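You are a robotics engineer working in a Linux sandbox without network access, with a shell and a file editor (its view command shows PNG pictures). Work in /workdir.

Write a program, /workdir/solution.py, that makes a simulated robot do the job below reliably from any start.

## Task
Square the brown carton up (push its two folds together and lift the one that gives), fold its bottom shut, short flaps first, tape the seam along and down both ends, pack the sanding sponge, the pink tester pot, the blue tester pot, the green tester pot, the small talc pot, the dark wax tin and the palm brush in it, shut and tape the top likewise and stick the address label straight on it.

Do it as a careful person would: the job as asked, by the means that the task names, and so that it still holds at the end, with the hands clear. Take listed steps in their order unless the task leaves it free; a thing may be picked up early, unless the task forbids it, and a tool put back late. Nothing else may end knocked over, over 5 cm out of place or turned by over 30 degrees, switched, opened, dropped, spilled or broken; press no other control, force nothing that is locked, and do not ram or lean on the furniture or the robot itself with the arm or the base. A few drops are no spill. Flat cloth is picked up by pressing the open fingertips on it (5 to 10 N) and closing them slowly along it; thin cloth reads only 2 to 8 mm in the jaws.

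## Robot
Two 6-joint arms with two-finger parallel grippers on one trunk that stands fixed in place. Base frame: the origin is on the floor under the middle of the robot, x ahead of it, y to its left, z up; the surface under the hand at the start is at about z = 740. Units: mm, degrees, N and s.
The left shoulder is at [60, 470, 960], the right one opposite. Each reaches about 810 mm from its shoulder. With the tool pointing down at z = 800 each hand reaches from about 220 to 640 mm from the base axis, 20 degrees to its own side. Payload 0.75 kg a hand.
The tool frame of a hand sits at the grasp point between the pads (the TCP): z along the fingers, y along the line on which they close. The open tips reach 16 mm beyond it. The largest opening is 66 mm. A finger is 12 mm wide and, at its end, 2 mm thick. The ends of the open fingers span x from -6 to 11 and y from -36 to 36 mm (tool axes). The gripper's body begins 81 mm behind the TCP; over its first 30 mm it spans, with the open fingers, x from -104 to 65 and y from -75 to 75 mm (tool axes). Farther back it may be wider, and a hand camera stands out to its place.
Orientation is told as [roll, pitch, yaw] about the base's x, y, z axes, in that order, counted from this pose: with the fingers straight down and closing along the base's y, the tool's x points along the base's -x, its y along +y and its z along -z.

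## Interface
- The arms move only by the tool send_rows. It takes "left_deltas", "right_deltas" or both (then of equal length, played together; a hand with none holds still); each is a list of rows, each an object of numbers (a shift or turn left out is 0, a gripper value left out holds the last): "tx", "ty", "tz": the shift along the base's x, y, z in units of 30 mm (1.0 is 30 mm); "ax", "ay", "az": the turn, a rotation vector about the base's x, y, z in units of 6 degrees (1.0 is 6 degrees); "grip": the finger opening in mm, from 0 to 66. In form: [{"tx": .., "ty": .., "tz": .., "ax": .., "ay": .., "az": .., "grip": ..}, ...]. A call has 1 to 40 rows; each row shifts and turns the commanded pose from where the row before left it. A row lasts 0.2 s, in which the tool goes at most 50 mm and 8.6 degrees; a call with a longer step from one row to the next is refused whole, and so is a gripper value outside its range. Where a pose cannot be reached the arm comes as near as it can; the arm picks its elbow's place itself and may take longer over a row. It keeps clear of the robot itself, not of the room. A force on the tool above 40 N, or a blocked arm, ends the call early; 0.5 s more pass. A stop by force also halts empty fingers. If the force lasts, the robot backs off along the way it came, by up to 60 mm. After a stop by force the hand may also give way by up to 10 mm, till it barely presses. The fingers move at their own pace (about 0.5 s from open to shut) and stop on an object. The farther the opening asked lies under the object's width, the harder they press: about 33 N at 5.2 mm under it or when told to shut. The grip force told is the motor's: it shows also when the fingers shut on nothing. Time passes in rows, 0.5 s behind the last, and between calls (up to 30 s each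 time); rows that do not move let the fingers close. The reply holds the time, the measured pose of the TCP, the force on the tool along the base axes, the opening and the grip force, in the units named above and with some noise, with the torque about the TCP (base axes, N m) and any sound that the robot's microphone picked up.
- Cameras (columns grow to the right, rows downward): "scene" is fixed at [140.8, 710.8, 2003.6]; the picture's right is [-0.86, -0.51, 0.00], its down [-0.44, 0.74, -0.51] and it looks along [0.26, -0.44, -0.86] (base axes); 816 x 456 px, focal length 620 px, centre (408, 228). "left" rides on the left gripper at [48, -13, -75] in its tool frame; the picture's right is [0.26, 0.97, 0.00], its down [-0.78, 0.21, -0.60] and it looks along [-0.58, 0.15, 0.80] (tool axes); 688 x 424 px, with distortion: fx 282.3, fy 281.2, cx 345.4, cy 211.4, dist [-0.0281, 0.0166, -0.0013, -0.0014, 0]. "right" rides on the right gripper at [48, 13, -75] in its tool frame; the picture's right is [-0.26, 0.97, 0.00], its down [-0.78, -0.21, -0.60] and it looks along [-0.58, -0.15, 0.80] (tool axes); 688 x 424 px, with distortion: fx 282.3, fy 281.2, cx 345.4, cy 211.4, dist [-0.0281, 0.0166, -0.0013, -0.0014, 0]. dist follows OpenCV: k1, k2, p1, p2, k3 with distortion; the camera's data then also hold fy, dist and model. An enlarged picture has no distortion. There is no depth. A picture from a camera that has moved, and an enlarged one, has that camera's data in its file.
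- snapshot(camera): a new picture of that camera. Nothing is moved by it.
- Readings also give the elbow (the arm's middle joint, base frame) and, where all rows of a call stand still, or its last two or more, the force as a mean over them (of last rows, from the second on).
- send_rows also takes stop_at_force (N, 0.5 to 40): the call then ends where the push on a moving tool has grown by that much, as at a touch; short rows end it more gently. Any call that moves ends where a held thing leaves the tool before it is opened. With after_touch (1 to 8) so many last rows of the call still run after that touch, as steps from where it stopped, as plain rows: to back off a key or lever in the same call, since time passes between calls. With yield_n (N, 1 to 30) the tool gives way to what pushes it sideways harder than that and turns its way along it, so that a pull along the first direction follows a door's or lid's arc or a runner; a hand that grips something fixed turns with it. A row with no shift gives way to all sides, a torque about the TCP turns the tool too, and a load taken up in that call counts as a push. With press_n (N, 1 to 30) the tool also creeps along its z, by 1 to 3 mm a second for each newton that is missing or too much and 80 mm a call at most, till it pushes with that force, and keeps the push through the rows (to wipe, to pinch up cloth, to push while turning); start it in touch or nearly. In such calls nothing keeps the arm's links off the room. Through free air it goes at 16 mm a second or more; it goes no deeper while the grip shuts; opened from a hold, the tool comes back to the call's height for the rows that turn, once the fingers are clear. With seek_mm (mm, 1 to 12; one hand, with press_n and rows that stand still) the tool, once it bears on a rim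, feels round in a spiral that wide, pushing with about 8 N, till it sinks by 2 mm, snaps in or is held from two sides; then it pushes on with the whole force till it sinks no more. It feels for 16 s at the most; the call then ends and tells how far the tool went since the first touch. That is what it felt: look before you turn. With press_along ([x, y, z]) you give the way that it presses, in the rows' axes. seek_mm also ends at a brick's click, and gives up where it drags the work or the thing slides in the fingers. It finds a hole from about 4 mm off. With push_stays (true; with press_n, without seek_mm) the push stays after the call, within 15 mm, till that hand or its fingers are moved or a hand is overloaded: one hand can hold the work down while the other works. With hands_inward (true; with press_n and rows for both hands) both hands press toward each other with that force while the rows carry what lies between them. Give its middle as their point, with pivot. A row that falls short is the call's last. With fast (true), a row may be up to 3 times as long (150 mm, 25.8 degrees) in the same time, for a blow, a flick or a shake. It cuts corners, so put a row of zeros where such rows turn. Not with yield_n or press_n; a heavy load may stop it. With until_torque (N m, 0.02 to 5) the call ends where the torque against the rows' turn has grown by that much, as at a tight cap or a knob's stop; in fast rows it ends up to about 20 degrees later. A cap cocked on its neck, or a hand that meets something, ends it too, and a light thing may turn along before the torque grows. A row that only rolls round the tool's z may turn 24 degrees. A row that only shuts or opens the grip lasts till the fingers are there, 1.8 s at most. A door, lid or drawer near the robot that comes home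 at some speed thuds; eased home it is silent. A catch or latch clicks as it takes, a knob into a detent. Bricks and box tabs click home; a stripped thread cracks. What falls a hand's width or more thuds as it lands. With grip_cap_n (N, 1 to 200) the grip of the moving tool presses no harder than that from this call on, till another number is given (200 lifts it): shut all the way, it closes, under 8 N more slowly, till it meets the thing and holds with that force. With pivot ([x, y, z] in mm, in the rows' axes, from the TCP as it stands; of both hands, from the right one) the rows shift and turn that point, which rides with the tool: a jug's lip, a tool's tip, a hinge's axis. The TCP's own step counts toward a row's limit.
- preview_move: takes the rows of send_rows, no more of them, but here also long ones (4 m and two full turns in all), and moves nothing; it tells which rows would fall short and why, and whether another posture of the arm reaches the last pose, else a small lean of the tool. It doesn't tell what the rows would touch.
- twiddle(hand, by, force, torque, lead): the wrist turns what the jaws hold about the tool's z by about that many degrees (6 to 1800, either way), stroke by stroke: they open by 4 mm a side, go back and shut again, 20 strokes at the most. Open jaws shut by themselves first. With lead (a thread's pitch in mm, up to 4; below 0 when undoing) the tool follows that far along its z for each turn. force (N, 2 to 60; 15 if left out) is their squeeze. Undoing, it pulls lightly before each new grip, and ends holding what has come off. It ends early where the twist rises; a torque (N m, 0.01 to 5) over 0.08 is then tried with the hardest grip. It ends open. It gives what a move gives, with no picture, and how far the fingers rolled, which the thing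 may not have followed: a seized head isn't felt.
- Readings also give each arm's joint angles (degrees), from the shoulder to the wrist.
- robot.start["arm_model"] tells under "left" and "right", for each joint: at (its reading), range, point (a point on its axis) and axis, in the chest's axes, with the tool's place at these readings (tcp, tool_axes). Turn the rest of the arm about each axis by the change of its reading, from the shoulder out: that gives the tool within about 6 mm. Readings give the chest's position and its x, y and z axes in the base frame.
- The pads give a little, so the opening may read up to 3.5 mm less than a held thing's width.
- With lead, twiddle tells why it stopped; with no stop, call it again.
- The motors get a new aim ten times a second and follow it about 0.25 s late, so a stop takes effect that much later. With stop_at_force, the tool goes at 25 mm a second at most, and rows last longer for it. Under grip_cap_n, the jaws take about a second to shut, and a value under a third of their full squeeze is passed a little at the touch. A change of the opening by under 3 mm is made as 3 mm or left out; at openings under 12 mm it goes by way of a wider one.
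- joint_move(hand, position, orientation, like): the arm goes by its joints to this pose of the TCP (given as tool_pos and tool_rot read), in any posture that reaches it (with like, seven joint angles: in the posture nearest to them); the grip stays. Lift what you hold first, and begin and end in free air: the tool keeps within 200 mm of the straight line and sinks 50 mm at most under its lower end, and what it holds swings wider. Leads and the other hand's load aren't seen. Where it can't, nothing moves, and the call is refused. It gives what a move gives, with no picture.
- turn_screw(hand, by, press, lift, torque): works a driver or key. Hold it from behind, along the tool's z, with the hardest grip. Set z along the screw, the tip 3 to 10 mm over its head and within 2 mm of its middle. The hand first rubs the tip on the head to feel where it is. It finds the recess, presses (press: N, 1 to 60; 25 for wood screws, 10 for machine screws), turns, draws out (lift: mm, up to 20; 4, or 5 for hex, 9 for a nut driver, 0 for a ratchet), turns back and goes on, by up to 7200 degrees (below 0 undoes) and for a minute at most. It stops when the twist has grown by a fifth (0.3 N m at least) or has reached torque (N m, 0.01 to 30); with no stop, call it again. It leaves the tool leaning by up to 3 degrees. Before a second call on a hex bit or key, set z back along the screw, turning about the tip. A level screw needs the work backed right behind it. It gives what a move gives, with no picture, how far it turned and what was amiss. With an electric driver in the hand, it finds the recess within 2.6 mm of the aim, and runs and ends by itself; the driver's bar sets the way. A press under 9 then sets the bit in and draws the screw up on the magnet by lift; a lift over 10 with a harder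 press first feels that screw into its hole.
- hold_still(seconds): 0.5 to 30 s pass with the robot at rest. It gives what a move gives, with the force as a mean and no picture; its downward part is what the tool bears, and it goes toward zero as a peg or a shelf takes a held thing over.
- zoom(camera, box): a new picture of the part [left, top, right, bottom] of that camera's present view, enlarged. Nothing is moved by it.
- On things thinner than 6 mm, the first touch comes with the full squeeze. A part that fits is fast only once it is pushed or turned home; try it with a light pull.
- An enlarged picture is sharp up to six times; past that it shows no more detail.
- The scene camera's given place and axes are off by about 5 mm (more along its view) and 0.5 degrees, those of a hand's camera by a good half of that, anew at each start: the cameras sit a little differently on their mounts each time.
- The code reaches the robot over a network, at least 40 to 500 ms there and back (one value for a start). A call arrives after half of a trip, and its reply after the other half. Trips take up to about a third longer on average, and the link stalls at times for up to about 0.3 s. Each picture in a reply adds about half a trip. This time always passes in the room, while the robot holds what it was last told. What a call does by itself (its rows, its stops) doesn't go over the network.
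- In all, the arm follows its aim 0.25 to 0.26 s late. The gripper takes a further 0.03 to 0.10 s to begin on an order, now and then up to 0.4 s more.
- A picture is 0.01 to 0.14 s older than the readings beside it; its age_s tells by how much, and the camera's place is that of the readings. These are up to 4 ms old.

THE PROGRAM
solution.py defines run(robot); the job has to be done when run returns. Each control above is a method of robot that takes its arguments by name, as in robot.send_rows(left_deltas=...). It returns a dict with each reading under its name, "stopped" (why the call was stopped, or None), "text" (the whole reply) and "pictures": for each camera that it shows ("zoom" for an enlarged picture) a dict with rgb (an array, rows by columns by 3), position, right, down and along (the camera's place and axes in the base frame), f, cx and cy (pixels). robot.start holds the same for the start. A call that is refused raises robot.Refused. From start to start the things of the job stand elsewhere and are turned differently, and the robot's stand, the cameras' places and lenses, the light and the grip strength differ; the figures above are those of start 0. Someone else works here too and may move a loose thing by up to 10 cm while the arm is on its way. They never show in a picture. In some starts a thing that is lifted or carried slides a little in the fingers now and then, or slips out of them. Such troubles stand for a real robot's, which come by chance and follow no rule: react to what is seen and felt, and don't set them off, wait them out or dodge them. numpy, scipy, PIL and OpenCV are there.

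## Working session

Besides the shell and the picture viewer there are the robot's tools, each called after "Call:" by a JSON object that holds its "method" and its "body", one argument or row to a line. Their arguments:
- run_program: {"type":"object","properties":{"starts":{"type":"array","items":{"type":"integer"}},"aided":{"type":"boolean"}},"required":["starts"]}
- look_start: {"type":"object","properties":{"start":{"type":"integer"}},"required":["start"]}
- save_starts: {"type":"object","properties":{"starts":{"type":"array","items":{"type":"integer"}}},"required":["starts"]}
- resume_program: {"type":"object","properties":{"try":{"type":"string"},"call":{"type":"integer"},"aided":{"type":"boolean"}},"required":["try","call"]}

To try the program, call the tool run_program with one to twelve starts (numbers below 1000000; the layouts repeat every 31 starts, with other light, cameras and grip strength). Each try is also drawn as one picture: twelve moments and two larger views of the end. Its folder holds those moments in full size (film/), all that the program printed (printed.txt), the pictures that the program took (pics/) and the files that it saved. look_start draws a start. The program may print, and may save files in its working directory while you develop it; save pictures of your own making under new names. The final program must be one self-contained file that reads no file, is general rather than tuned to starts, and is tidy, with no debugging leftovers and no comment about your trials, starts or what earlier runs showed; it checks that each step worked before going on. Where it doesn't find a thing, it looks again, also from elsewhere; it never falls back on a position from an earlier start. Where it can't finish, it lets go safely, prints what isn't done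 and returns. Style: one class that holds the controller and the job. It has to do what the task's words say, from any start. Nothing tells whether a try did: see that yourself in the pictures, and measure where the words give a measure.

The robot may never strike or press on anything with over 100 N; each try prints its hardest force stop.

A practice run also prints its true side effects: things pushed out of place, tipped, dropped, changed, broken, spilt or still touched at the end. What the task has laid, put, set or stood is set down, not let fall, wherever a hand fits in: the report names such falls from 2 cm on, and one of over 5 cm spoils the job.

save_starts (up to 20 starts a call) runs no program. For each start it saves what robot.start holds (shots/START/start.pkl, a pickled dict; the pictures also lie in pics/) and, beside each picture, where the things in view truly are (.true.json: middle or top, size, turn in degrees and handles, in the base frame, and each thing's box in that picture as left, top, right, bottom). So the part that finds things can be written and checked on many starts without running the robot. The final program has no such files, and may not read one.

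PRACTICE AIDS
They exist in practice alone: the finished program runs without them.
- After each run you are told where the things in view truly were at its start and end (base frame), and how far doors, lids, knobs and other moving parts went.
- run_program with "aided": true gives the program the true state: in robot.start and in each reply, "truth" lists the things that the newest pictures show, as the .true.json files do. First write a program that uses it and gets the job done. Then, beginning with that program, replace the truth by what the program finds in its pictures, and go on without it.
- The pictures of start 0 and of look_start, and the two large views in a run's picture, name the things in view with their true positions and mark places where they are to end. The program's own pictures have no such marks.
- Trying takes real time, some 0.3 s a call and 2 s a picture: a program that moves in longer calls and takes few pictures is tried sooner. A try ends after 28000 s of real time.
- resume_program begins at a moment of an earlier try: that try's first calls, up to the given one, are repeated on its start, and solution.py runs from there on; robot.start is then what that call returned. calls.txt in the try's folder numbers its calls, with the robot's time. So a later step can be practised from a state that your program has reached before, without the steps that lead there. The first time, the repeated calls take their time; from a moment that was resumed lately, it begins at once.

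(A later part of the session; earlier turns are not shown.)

```bash
cd /workdir && cat src/d_find.py
```

```text
def ramp(values, low, high):
    return np.clip((values - low) / (high - low), 0, 1)


def hued(plan, hue, strength):
    """How well each point of a plan has a hue (0 is reddish, 110 green, -130 blue) of at least some strength."""
    red, green, blue = np.moveaxis(plan / (plan.mean(axis=-1, keepdims=True) + 1e-3), -1, 0)
    a, b = red - green, (red + green) / 2 - blue
    return ramp(np.hypot(a, b), strength / 2, strength) * ramp(np.abs(wrap(np.degrees(np.arctan2(b, a)) - hue)), 22, 10)


def lightness(plan):
    """A plan's brightness, with broad shadows taken out."""
    light = plan.mean(axis=-1)
    return light / np.clip(cv2.medianBlur((light * 100).clip(0, 255).astype(np.uint8), 61) / 100, 0.5, 1).astype(np.float32)


def whiteness(plan):
    return ramp(lightness(plan), 1.2, 1.5) * ramp(np.ptp(plan, axis=-1) / (plan.mean(axis=-1) + 1e-3), 0.3, 0.2)


def cover(image, extent, shape, yaw=0.0):
    """The mean of a plan's image over shape(along, across), laid at each of its points."""
    grid = np.arange(-extent, extent + 1, PLAN_STEP)
    c, s = cos_sin(yaw)
    kernel = shape(grid[:, None] * c + grid * s, grid * c - grid[:, None] * s).astype(np.float32)
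    return cv2.filter2D(image.astype(np.float32), -1, kernel / kernel.sum(), borderType=cv2.BORDER_REPLICATE)


def disc(image, inner, outer):
    return cover(image, 60, lambda a, b: (np.hypot(a, b) >= inner) & (np.hypot(a, b) < outer))


def border(image, length, width, inner, outer, yaw):
    """The mean over a band that runs round a rectangle, from inner to outer beyond its edge."""
    def band(a, b):
        beyond = np.maximum(np.abs(a) - length / 2, np.abs(b) - width / 2)
        return (beyond >= inner) & (beyond < outer)

    return cover(image, 2 * int(np.hypot(length, width) / 4 + outer + 2), band, yaw)


Found = namedtuple("Found", "place yaw score")


def best_of(points, score, yaws=(0.0,)):
    """The point of a plan and the yaw at which score(yaw) is highest."""
    maps = [score(yaw) for yaw in yaws]
    k = np.argmax([image.max() for image in maps])
    return Found(points[np.unravel_index(np.argmax(maps[k]), maps[k].shape)], float(yaws[k]), float(maps[k].max()))


def spot_good(name, views, middle, half, allowed):
    """One of the goods, by its top; allowed(points) tells where it can be."""
    good = GOODS[name]
    points, plan = ground_plan(views, middle, half, TABLE + good.height)
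    white, free = whiteness(plan), allowed(points)
    if good.hue is None:
        bluish = np.clip((plan[..., 2] - plan[..., 0]) / (plan.mean(axis=-1) + 1e-3), -0.04, 0.08) * 4
        plain = free * ramp(disc(ramp(np.ptp(plan, axis=-1) / (plan.mean(axis=-1) + 1e-3), 0.15, 0.3), 0, 24), 0.3, 0.1)

        def sponge(yaw):
            ends, sides = (cover(bluish, 54, lambda a, b: (np.abs(np.abs(a) - 35) < 8) & (np.abs(b) < 22), yaw + k) for k in (0, 90))
            return plain * (border(white, 50, 50, -10, 0, yaw) - border(white, 50, 50, 0, 10, yaw) + ends - sides)

        return best_of(points, sponge, np.arange(-90, 90, 6))
    own, radius = hued(plan, good.hue, good.strength), good.width / 2
    if good.banded:
        top, needs = np.maximum(own, white), ramp(disc(own, 0, radius), 0, 0.25) * ramp(disc(white, 0, radius), -0.05, 0.15)
    else:
        top, needs = own, ramp(disc(white, 0, radius), 0.25, 0.1)
    return best_of(points, lambda _: free * needs * (disc(top, 0, radius) - disc(top, radius, radius + 9)))


def discs(name, found):
    """Middles and radii of discs that cover one of the goods."""
    if GOODS[name].hue is None:
        return [(found.place + side * 22 * heading(found.yaw), 32.0) for side in (-1, 1)]
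    return [(found.place, GOODS[name].width / 2)]


def spot_label(views, middle, half):
    points, plan = ground_plan(views, middle, half, LABEL_HEIGHT)
    light = np.log(plan.min(axis=-1) + 0.2)
    return best_of(points, lambda yaw: border(light, 114, 76, -6, 0, yaw) - border(light, 114, 76, 0, 6, yaw), np.arange(-30, 31, 1.5))


def spot_leaflet(views, middle, half):
    """The middle of the leaflet's lower edge."""
    points, plan = ground_plan(views, middle, half + 260, TABLE)
    white = whiteness(plan)

    def foot(yaw):
        on = cover(white, 260, lambda a, b: (a > 0) & (a < 20) & (np.abs(b) < 210), yaw)
        return on - cover(white, 260, lambda a, b: (np.abs(a) < 20) & (np.abs(b) < 250) & ((a < 0) | (np.abs(b) > 210)), yaw)

    return best_of(points, lambda yaw: foot(yaw) * (np.abs(points - middle)[..., :2].max(axis=-1) < half), np.arange(-12, 13, 2))


def gun_solids(roller, frame):
    """The gun's roll and handle."""
    return [roller + solid @ frame.T for solid in (cylinder(GUN_ROLL - 25 * EZ, 53.6, 50.0), cuboid(GUN_HANDLE, 64 * EX, 9.2 * EY, 16 * EZ))]


def spot_gun(views, middle, half):
    """The gun's roller as it lies, by the red of its hub and handle."""
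    points, plan = ground_plan(views, middle, half, ROLLER_HEIGHT + 25)
    red = hued(plan, 25, 0.3)
    ahead, aside = (GUN_HANDLE - GUN_ROLL)[:2]
    hub = disc(red, 0, 36) - disc(red, 42, 54)
    place, yaw, score = best_of(points, lambda yaw: (hub + cover(red, 200, lambda a, b: (np.abs(a - ahead) < 60) & (np.abs(b - aside) < 12), yaw)) / 2,
                                np.arange(-30, 31, 3))
    return fit_gun(views, place, yaw)._replace(score=score)


def fit_gun(views, roll, yaw):
    def roller(p):
        return at_height(p, ROLLER_HEIGHT) - about_z(p[2]) @ GUN_ROLL

    def stage(p):
        return [Sight(view, gun_solids(roller(p), about_z(p[2])), brownness) for view in views]

    values, shares = max((fit(stage, [*roll[:2], yaw + by], [8, 8, 5], (14, 10, 6, 3, 3)) for by in (-8, 0, 8)), key=lambda pair: pair[1].sum())
    return Found(roller(values), values[2], shares.max())


def seek_carton(views, guess, radius, turns=(0,)):
    """The carton, shifted and turned to where it best covers what is brown."""
    height = guess.rim[2] + (HALF_WIDTH * cos_sin(guess.skew)[1] if guess.rim[2] == LYING else 0)
    turned = [guess._replace(yaw=guess.yaw + by) for by in turns]
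    sought = [seek([Sight(view, solids_of(carton), None) for view in views], looks_brown, height, radius, radius / 12) for carton in turned]
    best = np.argmax([score for _, score in sought])
    return turned[best]._replace(rim=guess.rim + sought[best][0])


def fit_carton(views, guess):
    """The carton as it best fits the views, and the share of its outline that fits."""
    def carton(p):
        return Carton(at_height(p, guess.rim[2]), p[2], p[3], p[4:])

    lying = guess.rim[2] == LYING
    spread = [15, 15, 6, 3 if not lying else 10 if guess.skew > 10 else 0.5] + [0 if lying else 12] * 4
    values, shares = fit(lambda p: [Sight(view, solids_of(carton(p)), brownness) for view in views],
                         [*guess.rim[:2], guess.yaw, guess.skew, *guess.folds], spread, (40, 30, 20, 12, 6, 3, 3))
    return carton(values), float(np.mean(np.sort(shares)[len(shares) // 3:]))


def likeliest(views, cartons):
    """The number of the carton that covers most brown and least else in the views; the first has the benefit of a doubt."""
    scores = -600.0 * np.sign(np.arange(len(cartons)))
    for view in views:
        light = view.rgb.sum(axis=-1)
        evidence = np.where(brownness(view.rgb) > 0.11, 1.0, -3.0 * (light > 0.7 * np.median(light[light > 30])))
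        scale = view.f / norm(cartons[0].rim - view.eye)
        scores += [evidence[silhouette(view, solids_of(carton)) > 0].sum() / scale**2 for carton in cartons]
    return int(np.argmax(scores))


def tape_seen(views, carton):
    """How much more orange than the card beside it the seam is, and the middle of either end; nan for what no view shows."""
    top, (u, v) = carton.rim + 3.5 * EZ, level_axes(carton.yaw)
    faces = [(EZ, top + np.outer(np.linspace(-110, 110, 12), u))]
    faces += [(end * u, top + end * CORNER[0] * u - np.outer(np.linspace(14, 36, 6), EZ)) for end in (-1, 1)]
    found = []
    for normal, points in faces:
        gains = []
        for view in views:
            strip, *beside = (brownness(sample(view.rgb, project(view, points + aside * v))) for aside in (0, -55, 55))
            shown = np.minimum(strip, np.max(beside, axis=0)) > 0.08
            if unit(view.eye - points[0]) @ normal > 0.2 and shown.mean() > 0.6:
                gains.append(np.median((strip - np.max(beside, axis=0))[shown]))
        found.append(max(gains, default=np.nan))
    return np.array(found)
```

```bash
cd /workdir && cat src/a_geometry.py src/b_poses.py
```

```text
"""Squares up a flat carton, tapes its bottom, packs it, tapes its top and labels it.

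Units are mm, degrees and N, in the base frame. A hand's pose is (fingertip position, axes).
The carton's frame lies in its middle: u along the seam, v across it, w from bottom to top.
"""
from collections import namedtuple
from contextlib import suppress
from functools import partial
from itertools import permutations, product

import cv2
import numpy as np
from scipy.spatial.transform import Rotation

EX, EY, EZ = np.eye(3)
HANDS = ("left", "right")
SIDE = {"left": -1.0, "right": 1.0}
OTHER = {"left": "right", "right": "left"}
DOWN = np.diag([-1.0, 1.0, -1.0])
TABLE = 740.0

# The arms: sizes, joint ranges, and how the soft joints sag, stick and give (degrees, N m/rad).
SHOULDER = {"left": np.array([60.0, 470.0, 960.0]), "right": np.array([60.0, -470.0, 960.0])}
UPPER_ARM, FOREARM, HAND, TIP, CRANK = 305.9, 300.0, 216.0, 16.0, 11.25
LOWEST = np.array([-175.0, -104.0, 20.0, -175.0, -105.0, -175.0])
HIGHEST = np.array([175.0, 70.0, 178.0, 175.0, 126.0, 175.0])
SAG = np.array([0.0, -0.9, -0.55, 0.0, 0.13, 0.05])
PLAY = np.array([0.11, 0.66, 0.44, 0.2, 0.24, 0.26])
STIFFNESS = np.array([80.0, 235.0, 280.0, 60.0, 200.0, 40.0])


def cos_sin(degrees):
    return np.cos(np.radians(degrees)), np.sin(np.radians(degrees))


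def norm(vector):
    return float(np.linalg.norm(vector))


def unit(vector):
    return np.asarray(vector, float) / norm(vector)


def wrap(degrees, period=360.0):
    return (degrees + period / 2) % period - period / 2


def turn(vector):
    """The rotation with this rotation vector (degrees)."""
    return cv2.Rodrigues(np.radians(np.asarray(vector, float)))[0]


def turn_vector(rotation):
    return np.degrees(Rotation.from_matrix(rotation).as_rotvec())


def about_y(degrees):
    c, s = cos_sin(degrees)
    return np.array([[c, 0, s], [0, 1, 0], [-s, 0, c]])


def about_z(degrees):
    c, s = cos_sin(degrees)
    return np.array([[c, -s, 0], [s, c, 0], [0, 0, 1]])


def heading(degrees):
    return np.array([*cos_sin(degrees), 0.0])


def bearing(vector):
    return float(np.degrees(np.arctan2(vector[1], vector[0])))


def at_height(point, z):
    return np.array([point[0], point[1], z], float)


def axes(z, x):
    """Axes whose z is given and whose x is as near to the given one as can be."""
    z = unit(z)
    x = unit(x - z * (x @ z))
    return np.column_stack([x, np.cross(z, x), z])


def leaning(toward, degrees):
    """Fingers that point down and, by so many degrees, toward a level direction."""
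    c, s = cos_sin(degrees)
    return -EZ * c + toward * s


def shifted(pose, by):
    return (pose[0] + by, *pose[1:])


def shifted_way(way, by):
    return {hand: shifted(pose, by) for hand, pose in way.items()}


def backed(pose, distance):
    return shifted(pose, -pose[1][:, 2] * distance)


def chain(hand, q):
    """Fingertip, tool axes, elbow, wrist and the six joint axes at the angles q."""
    s = SIDE[hand]
    base = about_z(s * q[0])
    elbow = SHOULDER[hand] + base @ about_y(q[1] + CRANK)[:, 2] * UPPER_ARM
    forearm = base @ about_y(q[1] + q[2])
    wrist = elbow + forearm[:, 2] * FOREARM
    rolled = forearm @ about_z(s * q[3])
    tool = rolled @ about_y(q[4]) @ about_z(s * q[5])
    joints = np.array([s * EZ, base[:, 1], base[:, 1], s * forearm[:, 2], rolled[:, 1], s * tool[:, 2]])
    return wrist + tool[:, 2] * HAND, tool, elbow, wrist, joints


def forward(hand, q):
    return chain(hand, q)[:2]


def joint_torques(hand, q, force, point=None):
    """What the joints bear (N m) when the tool pushes with this force at its tip or at a point."""
    tip, _, elbow, wrist, joints = chain(hand, q)
    levers = (tip if point is None else point) - np.array([SHOULDER[hand]] * 2 + [elbow] + [wrist] * 3)
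    return np.sum(joints * np.cross(levers, force), axis=1) / 1000


def postures(hand, pose):
    """The two sets of joint angles for a pose; out of reach, those of the stretched arm."""
    s = SIDE[hand]
    wrist = pose[0] - pose[1][:, 2] * HAND - SHOULDER[hand]
    swivel = bearing(wrist)
    bend = np.arccos(np.clip((wrist @ wrist - UPPER_ARM**2 - FOREARM**2) / (2 * UPPER_ARM * FOREARM), -1, 0.995))
    lift = np.arctan2(norm(wrist[:2]), wrist[2]) - np.arctan2(FOREARM * np.sin(bend), UPPER_ARM + FOREARM * np.cos(bend))
    lift, bend = np.degrees(lift), np.degrees(bend)
    rest = (about_z(swivel) @ about_y(lift + bend)).T @ pose[1]
    pitch = np.degrees(np.arccos(np.clip(rest[2, 2], -1, 1)))
    roll, spin = bearing(rest[:, 2]), bearing([-rest[2, 0], rest[2, 1]])
    arm = [s * swivel, lift - CRANK, bend + CRANK]
    return [np.array(arm + [s * roll, pitch, s * spin]),
            np.array(arm + [wrap(s * roll + 180), -pitch, wrap(s * spin + 180)])]


def inverse(hand, pose, near):
    """The joint angles for a pose that lie nearest to the given ones."""
    both = postures(hand, pose)
    for q in both:
        q[[3, 5]] = near[[3, 5]] + wrap(q[[3, 5]] - near[[3, 5]])
    return min(both, key=lambda q: np.abs(q - near).sum())


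def margin(q):
    """Degrees to the nearest end of a joint's range."""
    return float(np.minimum(q - LOWEST, HIGHEST - q).min())


def reach(hand, pose):
    return max(margin(q) for q in postures(hand, pose))


def between(a, b, share):
    """The pose (with its force) part of the way from a to b."""
    return (a[0] + (b[0] - a[0]) * share, turn(turn_vector(b[1] @ a[1].T) * share) @ a[1], a[2] + (b[2] - a[2]) * share)


def margin_along(hand, q, poses):
    """The least margin on the straight way through poses, begun at the angles q."""
    least = margin(q)
    for a, b in zip(poses, poses[1:]):
        for share in (0.25, 0.5, 0.75, 1.0):
            q = inverse(hand, between((*a[:2], 0.0), (*b[:2], 0.0), share), q)
            least = min(least, margin(q))
    return least


def row_between(a, b):
    """The row that takes the command from one fingertip pose to another."""
    shift = ((b[0] - b[1][:, 2] * TIP) - (a[0] - a[1][:, 2] * TIP)) / 30
    spin = turn_vector(b[1] @ a[1].T) / 6
    return np.concatenate([shift, spin])



# The carton: half its length and width, its flaps, and the height of its rim bottom up and upright.
HALF_LENGTH, HALF_WIDTH, HALF_HEIGHT, FLAP = 120.0, 85.0, 55.5, 85.0
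LYING, INVERTED, UPRIGHT = TABLE, 936.5, 854.5
CORNER = np.array([HALF_LENGTH + 3, HALF_WIDTH + 3])

# Balls that cover a hand (x, y, z from the fingertip, radius), and the robot's deck as a block.
HAND_BALLS = np.array([(0, -33, -6, 6), (0, 33, -6, 6), (0, -38, -40, 13), (0, 38, -40, 13), (0, -40, -75, 20), (0, 40, -75, 20),
                       (0, -55, -112, 22), (0, 55, -112, 22), (0, 0, -115, 28), (52, 0, -100, 24), (-72, 0, -138, 32),
                       (0, 0, -165, 45), (0, 0, -216, 45)], float)
DECK = (np.array([-135.0, 0.0, 593.0]), np.eye(3), np.array([300.0, 800.0, 300.0]))


def arm_balls(hand, q, carried=()):
    """Centres and radii of balls that cover forearm, hand and what it carries."""
    tip, tool, elbow, wrist, _ = chain(hand, q)
    balls = np.vstack([HAND_BALLS, *carried])
    forearm = [wrist + (elbow - wrist) * share for share in (0.2, 0.4, 0.6, 0.8, 1.0)]
    return np.vstack([tip + balls[:, :3] @ tool.T, forearm]), np.concatenate([balls[:, 3], [40.0] * 5])


def block_distance(points, block):
    centre, frame, half = block
    beyond = np.abs((points - centre) @ frame) - half
    return np.linalg.norm(np.maximum(beyond, 0), axis=1) + np.minimum(beyond.max(axis=1), 0)


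def level_axes(yaw):
    return heading(yaw), heading(yaw + 90)


def tilted(along, across, lean_along, lean_across, camera):
    """Axes of a hand whose jaws close across, with its body leant along and across by so many degrees."""
    upright = axes(leaning(-along, lean_along), camera * along)
    return turn(np.cross(EZ, across) * lean_across) @ upright


def reaching(hand, tip, lean):
    """Axes of a hand whose body leans toward its shoulder, with its camera toward the robot."""
    return axes(leaning(unit(at_height(tip - SHOULDER[hand], 0)), lean), -EX)


def stand_grip(centre, yaw, tipped, tilt=32.0, splay=0.0, back=0.0, depth=36.0):
    """Both hands on the short flaps that face the robot, the lying carton being tipped up so far."""
    u, v = level_axes(yaw)
    body = turn(-u * tipped)
    fingers = leaning(v, 90 - tilt)
    poses = {}
    for hand in HANDS:
        flap = about_z(SIDE[hand] * splay)
        tip = SIDE[hand] * 122 * u - 52 * v + 5 * EZ + flap @ (-(FLAP - depth) * v - fingers * back)
        poses[hand] = (centre + body @ tip, body @ flap @ axes(fingers, -EZ))
    return poses


def short_flap_grip(rim, yaw, hand, fold, lean, radius=50.0):
    """A hand that holds the short flap on its side from above, folded inward so far."""
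    u, v = level_axes(yaw)
    flap = turn(-v * SIDE[hand] * fold)
    hinge = rim + SIDE[hand] * HALF_LENGTH * u - 3.5 * EZ
    return hinge + flap @ (EZ * radius + SIDE[hand] * 2 * u), flap @ axes(leaning(-v, lean), -v)


def on_flap(hinge, inward, fold, radius, off=5.0):
    """The point so far off the outer face of a flap."""
    c, s = cos_sin(fold)
    return hinge + inward * (radius * s - off * c) + EZ * (radius * c + off * s)


def flap_force(inward, fold, radius):
    """The push that folds a long flap so far."""
    c, s = cos_sin(fold)
    return (inward * c - EZ * s) * (100 + 7.5 * fold) / radius


def by_finger(point, frame, outward, opening=66.0):
    """The pose at which the fingertip that lies toward outward is at the point."""
    across = frame[:, 1] * np.sign(frame[:, 1] @ outward)
    return point - across * opening / 2, frame


def corner_pinch(middle, turned, roll, tilt, force=0.0, off=0.0):
    """Both hands with two opposite corners between their open fingers, on a line through the middle that is turned so far."""
    line = heading(turned)
    poses = {}
    for hand in HANDS:
        inward = -SIDE[hand] * line
        frame = turn(np.cross(EZ, inward) * tilt) @ turn(line * roll) @ axes(inward, EZ)
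        poses[hand] = (middle - inward * (norm(CORNER) - 22 + off), frame, inward * force)
    return poses


def gun_axes(travel, lean):
    """The tape gun on its roller, with its handle leant so far toward where it travels."""
    c, s = cos_sin(lean)
    return np.column_stack([-EZ * c - travel * s, -travel * c + EZ * s, np.cross(EZ, travel)])


# The tape gun's frame lies in its roller: x away from the handle, y toward the roll, z up as it lies.
GUN_HOLD = (np.array([-176.0, 33.0, -28.0]), axes(np.array([np.sin(0.7), 0, -np.cos(0.7)]), EX))
GUN_SLIDE = (np.array([-195.0, 33.0, -20.0]), axes(leaning(EX, 8), EX))
GUN_NEAREST = 546.0
GUN_WEIGHT = (4.0, np.array([-120.0, 50.0, 0.0]))
GUN_BALLS = np.array([(0, 0, 0, 28), (-50, 25, 0, 35), (-107, 60, 0, 62), (-220, 33, 0, 18), (-285, 33, 0, 18)], float)
GUN_ROLL, GUN_HANDLE = np.array([-107.5, 60.0, 0.0]), np.array([-230.4, 32.0, -4.0])
ROLLER, ROLLER_HEIGHT = 12.5, 771.0


def gun_balls(hold):
    """Balls that cover the gun, as seen from the fingertips that hold it."""
    return np.column_stack([(GUN_BALLS[:, :3] - hold[0]) @ hold[1], GUN_BALLS[:, 3]])


def viewing(hand, eye, target, side):
    """The pose at which a hand's camera, on the given side of the hand, sees the target above the fingers."""
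    sight = np.array([-0.30, -0.07 * SIDE[hand], 1.0])
    frame = axes(target - eye, side) @ axes(sight, EX).T
    return eye - frame @ np.array([48.0, 13.0 * SIDE[hand], -75.0 - TIP]), frame


# The goods: width and height, and how each goes in. The tall ones stay in the middle, clear of the short flaps' arcs.
# place and entry are (u, v); camera is the hand camera's bearing from u; the hand leans toward it and tilts toward the middle.
Good = namedtuple("Good", "width height hue strength banded place entry camera lean tilt")
GOODS = {"sanding sponge": Good(50.0, 25.0, None, 0, True, (87, -34), (66, -32), 90, 12, 27),
         "pink tester pot": Good(44.0, 44.0, 22, 0.2, True, (20, -55), (20, -38), 180, 15, 20),
         "blue tester pot": Good(44.0, 44.0, -127, 0.2, True, (20, 55), (20, 38), 180, 15, 20),
         "green tester pot": Good(44.0, 44.0, 111, 0.11, True, (20, 0), (-26, 0), 180, 12, 0),
         "small talc pot": Good(52.0, 44.0, -14, 0.09, True, (-21, -30), (-30, -30), 180, 6, 12),
         "dark wax tin": Good(54.0, 26.0, 45, 0.3, True, (85, 50), (80, 44), 0, -29, 24),
         "palm brush": Good(38.0, 43.0, 59, 0.35, False, (-19, 31), (-32, 31), 180, 6, 12)}
FLOOR, BITE, SPONGE_OFFSET = 747.0, 19.0, 24.0
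LABEL_HALF, LABEL_HEIGHT = 57.0, 815.0


def label_grip(nip, yaw, pitch, slant):
    """The right hand with one finger over and one under a label that points along yaw and so far down; it comes in at a slant."""
    return nip, axes(leaning(heading(yaw), 90 - pitch), heading(yaw - 90)) @ about_y(slant)


def upright_block(middle, yaw, half_length, half_width, top):
    return at_height(middle, TABLE), about_z(yaw), np.array([half_length, half_width, top - TABLE])


def block_round(solids, frame):
    corners = np.vstack(solids) @ frame
    return frame @ (corners.min(axis=0) + corners.max(axis=0)) / 2, frame, np.ptp(corners, axis=0) / 2
```

```bash
cd /workdir && cat src/m_motion.py src/o_plan.py
```

```text
class Mishap(Exception):
    """A step did not come off."""


class Blocked(Mishap):
    """The robot would not go where it was sent."""


class CartonPacker:
    """Controller and job."""

    def __init__(self, robot):
        self.robot = robot
        self.reading = robot.start
        self.errors = {"scene": np.zeros(6), "left": np.zeros(12), "right": np.zeros(12)}
        self.way = {hand: np.zeros(6) for hand in HANDS}
        self.load = {hand: None for hand in HANDS}
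        self.lever = {hand: np.zeros(3) for hand in HANDS}
        self.carried = {hand: [] for hand in HANDS}
        self.blocks = {"deck": DECK, "goods": upright_block(500 * EX, 0, 600, 900, 800), "back": upright_block(900 * EX, 0, 380, 900, 1030)}
        self.force = {hand: np.zeros(3) for hand in HANDS}
        self.goal, self.aim, self.sounds = {}, {}, []
        self.carton = self.gun = self.label = self.leaflet = self.bench = None
        self.gun_home = self.gun_rest = self.set_down = None
        self.goods, self.gun_hold = {}, GUN_HOLD
        for hand in HANDS:
            self.adopt(hand)
        self.overview = self.shot_in(robot.start, "scene")

    # ---- Readings and motion ----

    def read_angles(self, hand, reply):
        reading = reply if hand + "_tool_pos" in reply else self.reading
        tool = Rotation.from_euler("xyz", reading[hand + "_tool_rot"], degrees=True).as_matrix() @ DOWN
        tip = np.array(reading[hand + "_tool_pos"]) + tool[:, 2] * TIP
        told = np.delete(np.array(reading[hand + "_joint angles"], float), 2)
        exact = inverse(hand, (tip, tool), told)
        return exact if np.abs(exact - told).max() < 0.3 else told

    def angles(self, hand):
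        return self.read_angles(hand, self.reading) + self.errors[hand][6:]

    def pose(self, hand):
        return forward(hand, self.angles(hand))

    def planned(self, hand):
        return forward(hand, self.goal[hand])

    def gap(self, hand):
        return self.reading[hand + "_finger_gap"]

    def command(self, hand):
        """The pose to ask for so that the soft arm comes to rest at its goal, pushing as wanted."""
        q = self.goal[hand]
        tip, tool = forward(hand, q)
        torque = joint_torques(hand, q, self.force[hand], tip + tool @ self.lever[hand])
        if self.load[hand] is not None:
            weight, place = self.load[hand]
            torque += joint_torques(hand, q, EZ * weight, tip + tool @ place)
        asked = q - self.errors[hand][6:] + SAG + PLAY * self.way[hand] + np.degrees(torque / STIFFNESS)
        return forward(hand, np.clip(asked, LOWEST + 1.5, HIGHEST - 1.5))

    def adopt(self, hand):
        """Takes the place where the arm stands as its goal."""
        self.goal[hand] = self.angles(hand)
        self.aim[hand] = forward(hand, self.read_angles(hand, self.reading)) if self.reading.get("stopped") else self.command(hand)
        self.force[hand] = np.zeros(3)

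    def send(self, rows, grips=None, **options):
        """Plays rows (six numbers each) for one hand or both; tells whether they ran through."""
        count = len(next(iter(rows.values())))
        for first in range(0, count, 40):
            deltas = {}
            for hand, own in rows.items():
                part = [dict(zip(("tx", "ty", "tz", "ax", "ay", "az"), map(float, row))) for row in own[first:first + 40]]
                if grips and hand in grips and first == 0:
                    part[0]["grip"] = float(grips[hand])
                deltas[hand + "_deltas"] = part
            self.reading = self.robot.send_rows(**deltas, **options)
            for line in self.reading["text"].splitlines():
                if line.startswith("heard:"):
                    self.sounds += line[6:].replace(",", " ").split()
            if self.reading["stopped"] or "out of reach" in self.reading["text"]:
                for hand in rows:
                    self.adopt(hand)
                return False
        return True

    def follow(self, steps, grips=None, rest=0, **options):
        """Leads the arms through steps, each {hand: (joint angles, force)}; after a bump it goes on once, more slowly."""
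        bumps = 0
        for _ in range(4):
            if self.send(self.rows_for(steps, rest, 1 + bumps), grips, **options) or "stop_at_force" in options:
                return
            if not self.reading["stopped"]:
                if max(np.abs(q - self.goal[hand]).max() for hand, (q, _) in steps[-1].items()) < 3:
                    return
                raise Blocked("an arm cannot get there")
            bumps += "left the tool" not in self.reading["stopped"]
            if bumps > 1:
                break
            steps = steps[np.argmin([sum(np.abs(q - self.goal[hand]).sum() for hand, (q, _) in step.items()) for step in steps]):]
        raise Mishap(self.reading["stopped"])

    def rows_for(self, steps, rest, slowness):
        hands = [hand for hand in HANDS if hand in steps[0]]
        rows = {hand: [] for hand in hands}
        for step in steps:
            new = {}
            for hand in hands:
                q, self.force[hand] = step[hand]
                self.way[hand] = np.clip(self.way[hand] + (q - self.goal[hand]) / 0.3, -1, 1)
                self.goal[hand] = q
                aim = self.command(hand)
                new[hand], self.aim[hand] = row_between(self.aim[hand], aim), aim
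            parts = int(slowness**2 * max(max(norm(row[:3]) / 1.6, norm(row[3:]) / 1.4) for row in new.values())) + slowness
            for hand in hands:
                rows[hand] += [new[hand] / parts] * parts
        return {hand: own + [np.zeros(6)] * rest for hand, own in rows.items()}

    def move(self, *ways, step=25.0, grips=None, rest=0, **options):
        """Moves in straight lines through ways, each {hand: (tip, axes[, force to push with])}."""
        hands = [hand for hand in HANDS if any(hand in way for way in ways)]
        here = {hand: (*self.planned(hand), self.force[hand]) for hand in hands}
        q = {hand: self.goal[hand] for hand in hands}
        steps = []
        for way in ways:
            there = {hand: (*way[hand], np.zeros(3))[:3] if hand in way else here[hand] for hand in hands}
            count = max(max(norm(there[hand][0] - here[hand][0]) / step, norm(there[hand][2] - here[hand][2]) / min(step / 2, 4),
                            norm(turn_vector(there[hand][1] @ here[hand][1].T)) / min(7.0, 2 + step / 5)) for hand in hands)
            count = int(count) + 1
            for k in range(1, count + 1):
                steps.append({})
                for hand in hands:
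                    pose = between(here[hand], there[hand], k / count)
                    q[hand] = inverse(hand, pose, q[hand])
                    steps[-1][hand] = (q[hand], pose[2])
            here = there
        self.follow(steps, grips, rest, **options)

    def shift(self, step=25.0, **by):
        self.move({hand: shifted(self.planned(hand), vector) for hand, vector in by.items()}, step=step)

    def settle(self, *hands, tries=2, within=2.0):
        """Takes out what free arms still miss their goals by."""
        for _ in range(tries):
            step = {}
            for hand in hands:
                (tip, tool), (wanted_tip, wanted_tool), aim = self.pose(hand), self.planned(hand), self.aim[hand]
                if norm(tip - wanted_tip) > within or norm(turn_vector(tool @ wanted_tool.T)) > 1.0:
                    self.aim[hand] = (aim[0] + tip - wanted_tip, tool @ wanted_tool.T @ aim[1])
                    self.way[hand] = np.clip(self.way[hand] + (self.goal[hand] - self.angles(hand)) / 0.3, -1, 1)
                    step[hand] = (self.goal[hand], self.force[hand])
            if not step:
                return
            self.follow([step])

    def bear(self, hand, most):
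        """Follows up a push, by so much at the most, till it meets something; tells how far that was."""
        direction, gone = unit(self.force[hand]), 0.0
        for _ in range(4):
            given = min((self.pose(hand)[0] - self.planned(hand)[0]) @ direction, most - gone)
            if given < 3:
                break
            self.move({hand: (*shifted(self.planned(hand), direction * given), self.force[hand])}, step=4, rest=1)
            gone += given
        return gone

    def grip(self, cap=200, **openings):
        self.send({hand: [np.zeros(6)] * 3 for hand in openings}, openings, grip_cap_n=cap)

    def glide(self, *targets, grips=None):
        """Takes the arms straight through their joints' space to each of these sets of angles."""
        here, steps = {hand: self.goal[hand] for hand in targets[0]}, []
        for there in targets:
            count = int(max(np.abs(there[hand] - here[hand]).max() for hand in there) / 7.5) + 1
            steps += [{hand: (here[hand] + (there[hand] - here[hand]) * k / count, np.zeros(3)) for hand in there}
                      for k in range(1, count + 1)]
            here = there
        self.follow(steps, grips, rest=1)

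    def clearances(self, angles):
        """How far the arms, at these angles, keep from each other and from each of the things around."""
        balls = {hand: arm_balls(hand, angles.get(hand, self.goal[hand]), self.carried[hand]) for hand in HANDS}
        (left, left_radii), (right, right_radii) = balls.values()
        centres, radii = (np.concatenate([balls[hand][k] for hand in angles]) for k in (0, 1))
        return {"arm": (np.linalg.norm(left[:, None] - right, axis=2) - left_radii[:, None] - right_radii).min(),
                **{name: (block_distance(centres, block) - radii).min() for name, block in self.blocks.items()}}

    def clearance(self, angles, *unheeded):
        return min(distance for name, distance in self.clearances(angles).items() if name not in unheeded)

    def ease(self, hand, poses, posture=0, unheeded=("goods",)):
        """How well an arm takes these poses: the least of its joints' margins and its clearance."""
        q = postures(hand, poses[0])[posture]
        least = np.inf
        for pose in poses:
            q = inverse(hand, pose, q)
            least = min(least, margin(q) + 10, 1.5 * (q[2] - 32), self.clearance({hand: q}, *unheeded))
        return least

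    def swing(self, poses, grips=None, posture=0):
        """Takes the hands through free air to poses, by a detour if need be."""
        start = {hand: self.goal[hand] for hand in poses}
        end = {hand: postures(hand, pose)[posture] for hand, pose in poses.items()}

        def aside(angles, lift, pull):
            moved = {}
            for hand, q in angles.items():
                tip, tool = forward(hand, q)
                home = unit(at_height(SHOULDER[hand] + 200 * EX - tip, 0) + EY * SIDE[OTHER[hand]])
                moved[hand] = np.clip(inverse(hand, (tip + lift * EZ + pull * home, tool), q), LOWEST + 6, HIGHEST - 6)
            return moved

        def distances(angles):
            return np.array(list(self.clearances(angles).values()))

        def room(route):
            return min((distances({hand: a[hand] + (b[hand] - a[hand]) * share for hand in a}) - wanted).min()
                       for a, b in zip([start] + route, route) for share in np.linspace(0.1, 1, 10))

        wanted = np.minimum(20.0, np.minimum(distances(start), distances(end)) - 3)
        routes = [[end]] + [[aside(start, lift, pull), aside(end, lift, pull), end]
                            for lift, pull in ((50, 0), (50, 70), (110, 40), (20, 150), (110, 140), (180, 100), (180, 220))]
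        route = next((route for route in routes if room(route) >= 0), None) or max(routes, key=room)
        self.dev_route(room(route), route, start, wanted)
        try:
            self.glide(*route, grips=grips)
        except Blocked:
            self.leave_way_to_robot(end)

    def leave_way_to_robot(self, angles):
        """Has the robot find its own way to these joint angles, for one arm after the other."""
        for hand in list(angles) * 2:
            if hand in angles:
                self.goal[hand], before = angles[hand], self.goal[hand]
                tip, tool = aim = self.command(hand)
                try:
                    self.reading = self.robot.joint_move(
                        hand=hand, position=(tip - TIP * tool[:, 2]).tolist(), like=np.insert(angles[hand], 2, 0).tolist(),
                        orientation=Rotation.from_matrix(tool @ DOWN).as_euler("xyz", degrees=True).tolist())
                except self.robot.Refused:
                    self.goal[hand] = before
                    continue
                self.aim[hand] = aim
                if self.reading["stopped"] or np.abs(self.angles(hand) - angles.pop(hand)).max() > 15:
                    self.adopt(hand)
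                    raise Blocked("an arm has not got there")
        if angles:
            raise Blocked("there is no way there")

    # ---- Choosing places ----

    def flat_spot(self):
        """Where the flat carton's middle is to lie for squaring up."""
        x, roll = min(np.clip(self.carton.rim[0], 400, 440), self.leaflet.place[0] - 150), self.blocks["roll"][0]
        return np.array([x, roll[1] + max(282, 248 + np.sqrt(max(76**2 - (roll[0] - x + 38) ** 2, 0))), LYING])

    def work_spot(self, height):
        """Where both hands get at the standing carton."""
        return np.array([max(370, self.bench[0, 0] + 95), max(20, self.blocks["roll"][0][1] + 205), height])

    def taping_spot(self, height):
        """The place and yaw, beside the gun, at which the right arm gets round both ends of the carton with the gun."""
        grasp = self.on_gun(self.gun.place, about_z(self.gun.yaw))
        taking = [arm_balls("right", postures("right", pose)[0]) for pose in (grasp, shifted(grasp, 62 * EZ - 12 * EX))]
        things = [self.blocks[name] for name in ("gun", "feeder", "sill", "leaflet")]
        rounds = [(self.blocks["roll"][0], 54)] + [part for name, found in self.goods.items() for part in discs(name, found)]
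        edge = np.array([(a, b, 0) for a in np.linspace(-1, 1, 7) for b in np.linspace(-1, 1, 5) if max(abs(a), abs(b)) == 1]) * [*CORNER, 0]
        carried = [gun_balls(GUN_HOLD)]

        def worth(x, y, yaw):
            top, (u, v) = np.array([x, y, height]), level_axes(yaw)
            block, outline = upright_block(top, yaw, *CORNER, height), at_height(top, TABLE + 10) + edge @ about_z(yaw).T
            room = min(x - self.bench[0, 0] - 80, *(block_distance(outline, thing).min() for thing in things),
                       *(block_distance(at_height(middle, TABLE + 10)[None], block)[0] - radius for middle, radius in rounds))
            least = min(room - 12, *((block_distance(centres, block) - radii).min() for centres, radii in taking))
            if least < -15:
                return least - 100
            for along, up, lean in ((150, -50, 4), (120, 25, 4), (-135, 12, 50), (-136, -60, 54)):
                q = postures("right", self.on_gun(top + along * u + up * EZ, gun_axes(-u, lean)))[0]
                centres, radii = arm_balls("right", q, carried)
                clear = min((block_distance(centres, self.blocks[name]) - radii).min() for name in ("deck", "sill", "back", "feeder"))
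                least = min(least, 1.5 * (q[2] - 38), margin(q), clear - 3)
            for pose in ((top - 45 * u, tilted(-u, v, 20, 0, 1)), (top + 60 * v + 10 * u, tilted(-u, v, 20, 35, 1))):
                least = min(least, 1.5 * (postures("left", pose)[0][2] - 38))
            return least

        best = max(product(range(340, 561, 20), range(-180, 121, 20), range(-60, -9, 10)), key=lambda spot: worth(*spot))
        x, y, yaw = max((np.add(best, by) for by in product((-10, 0, 10), (-10, 0, 10), (-5, 0, 5))), key=lambda spot: worth(*spot))
        self.dev_log('taping spot', x, y, yaw, worth(x, y, yaw))
        return np.array([x, y, height]), float(yaw)

    def room_at(self, points, name):
        """How far points lie from the goods other than the named one."""
        others = [part for other, found in self.goods.items() if other != name for part in discs(other, found)]
        return np.min([np.full(len(points), 99.0)] + [np.linalg.norm((points - middle)[:, :2], axis=1) - radius for middle, radius in others], axis=0)

    def out_of_the_way(self, points):
        """How far points lie outside the room that the carton will take, and within the left hand's reach."""
        points, (rim, yaw, skew, _) = points * [1, 1, 0] + TABLE * EZ, self.carton
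        away = [np.linalg.norm(points - self.work_spot(TABLE), axis=1) - 165, 660 - np.linalg.norm((points - SHOULDER["left"])[:, :2], axis=1)]
        if skew < 45:
            spot = self.flat_spot()
            away += [block_distance(points, upright_block(rim + (spot - rim) * share, yaw + (-90 - yaw) * share, 205, 141, 900)) - 12 * share
                     for share in (0, 0.5, 1)]
            away.append(np.linalg.norm(points - spot - [-30, 235, 0], axis=1) - 28)
        return np.min(away, axis=0)
```

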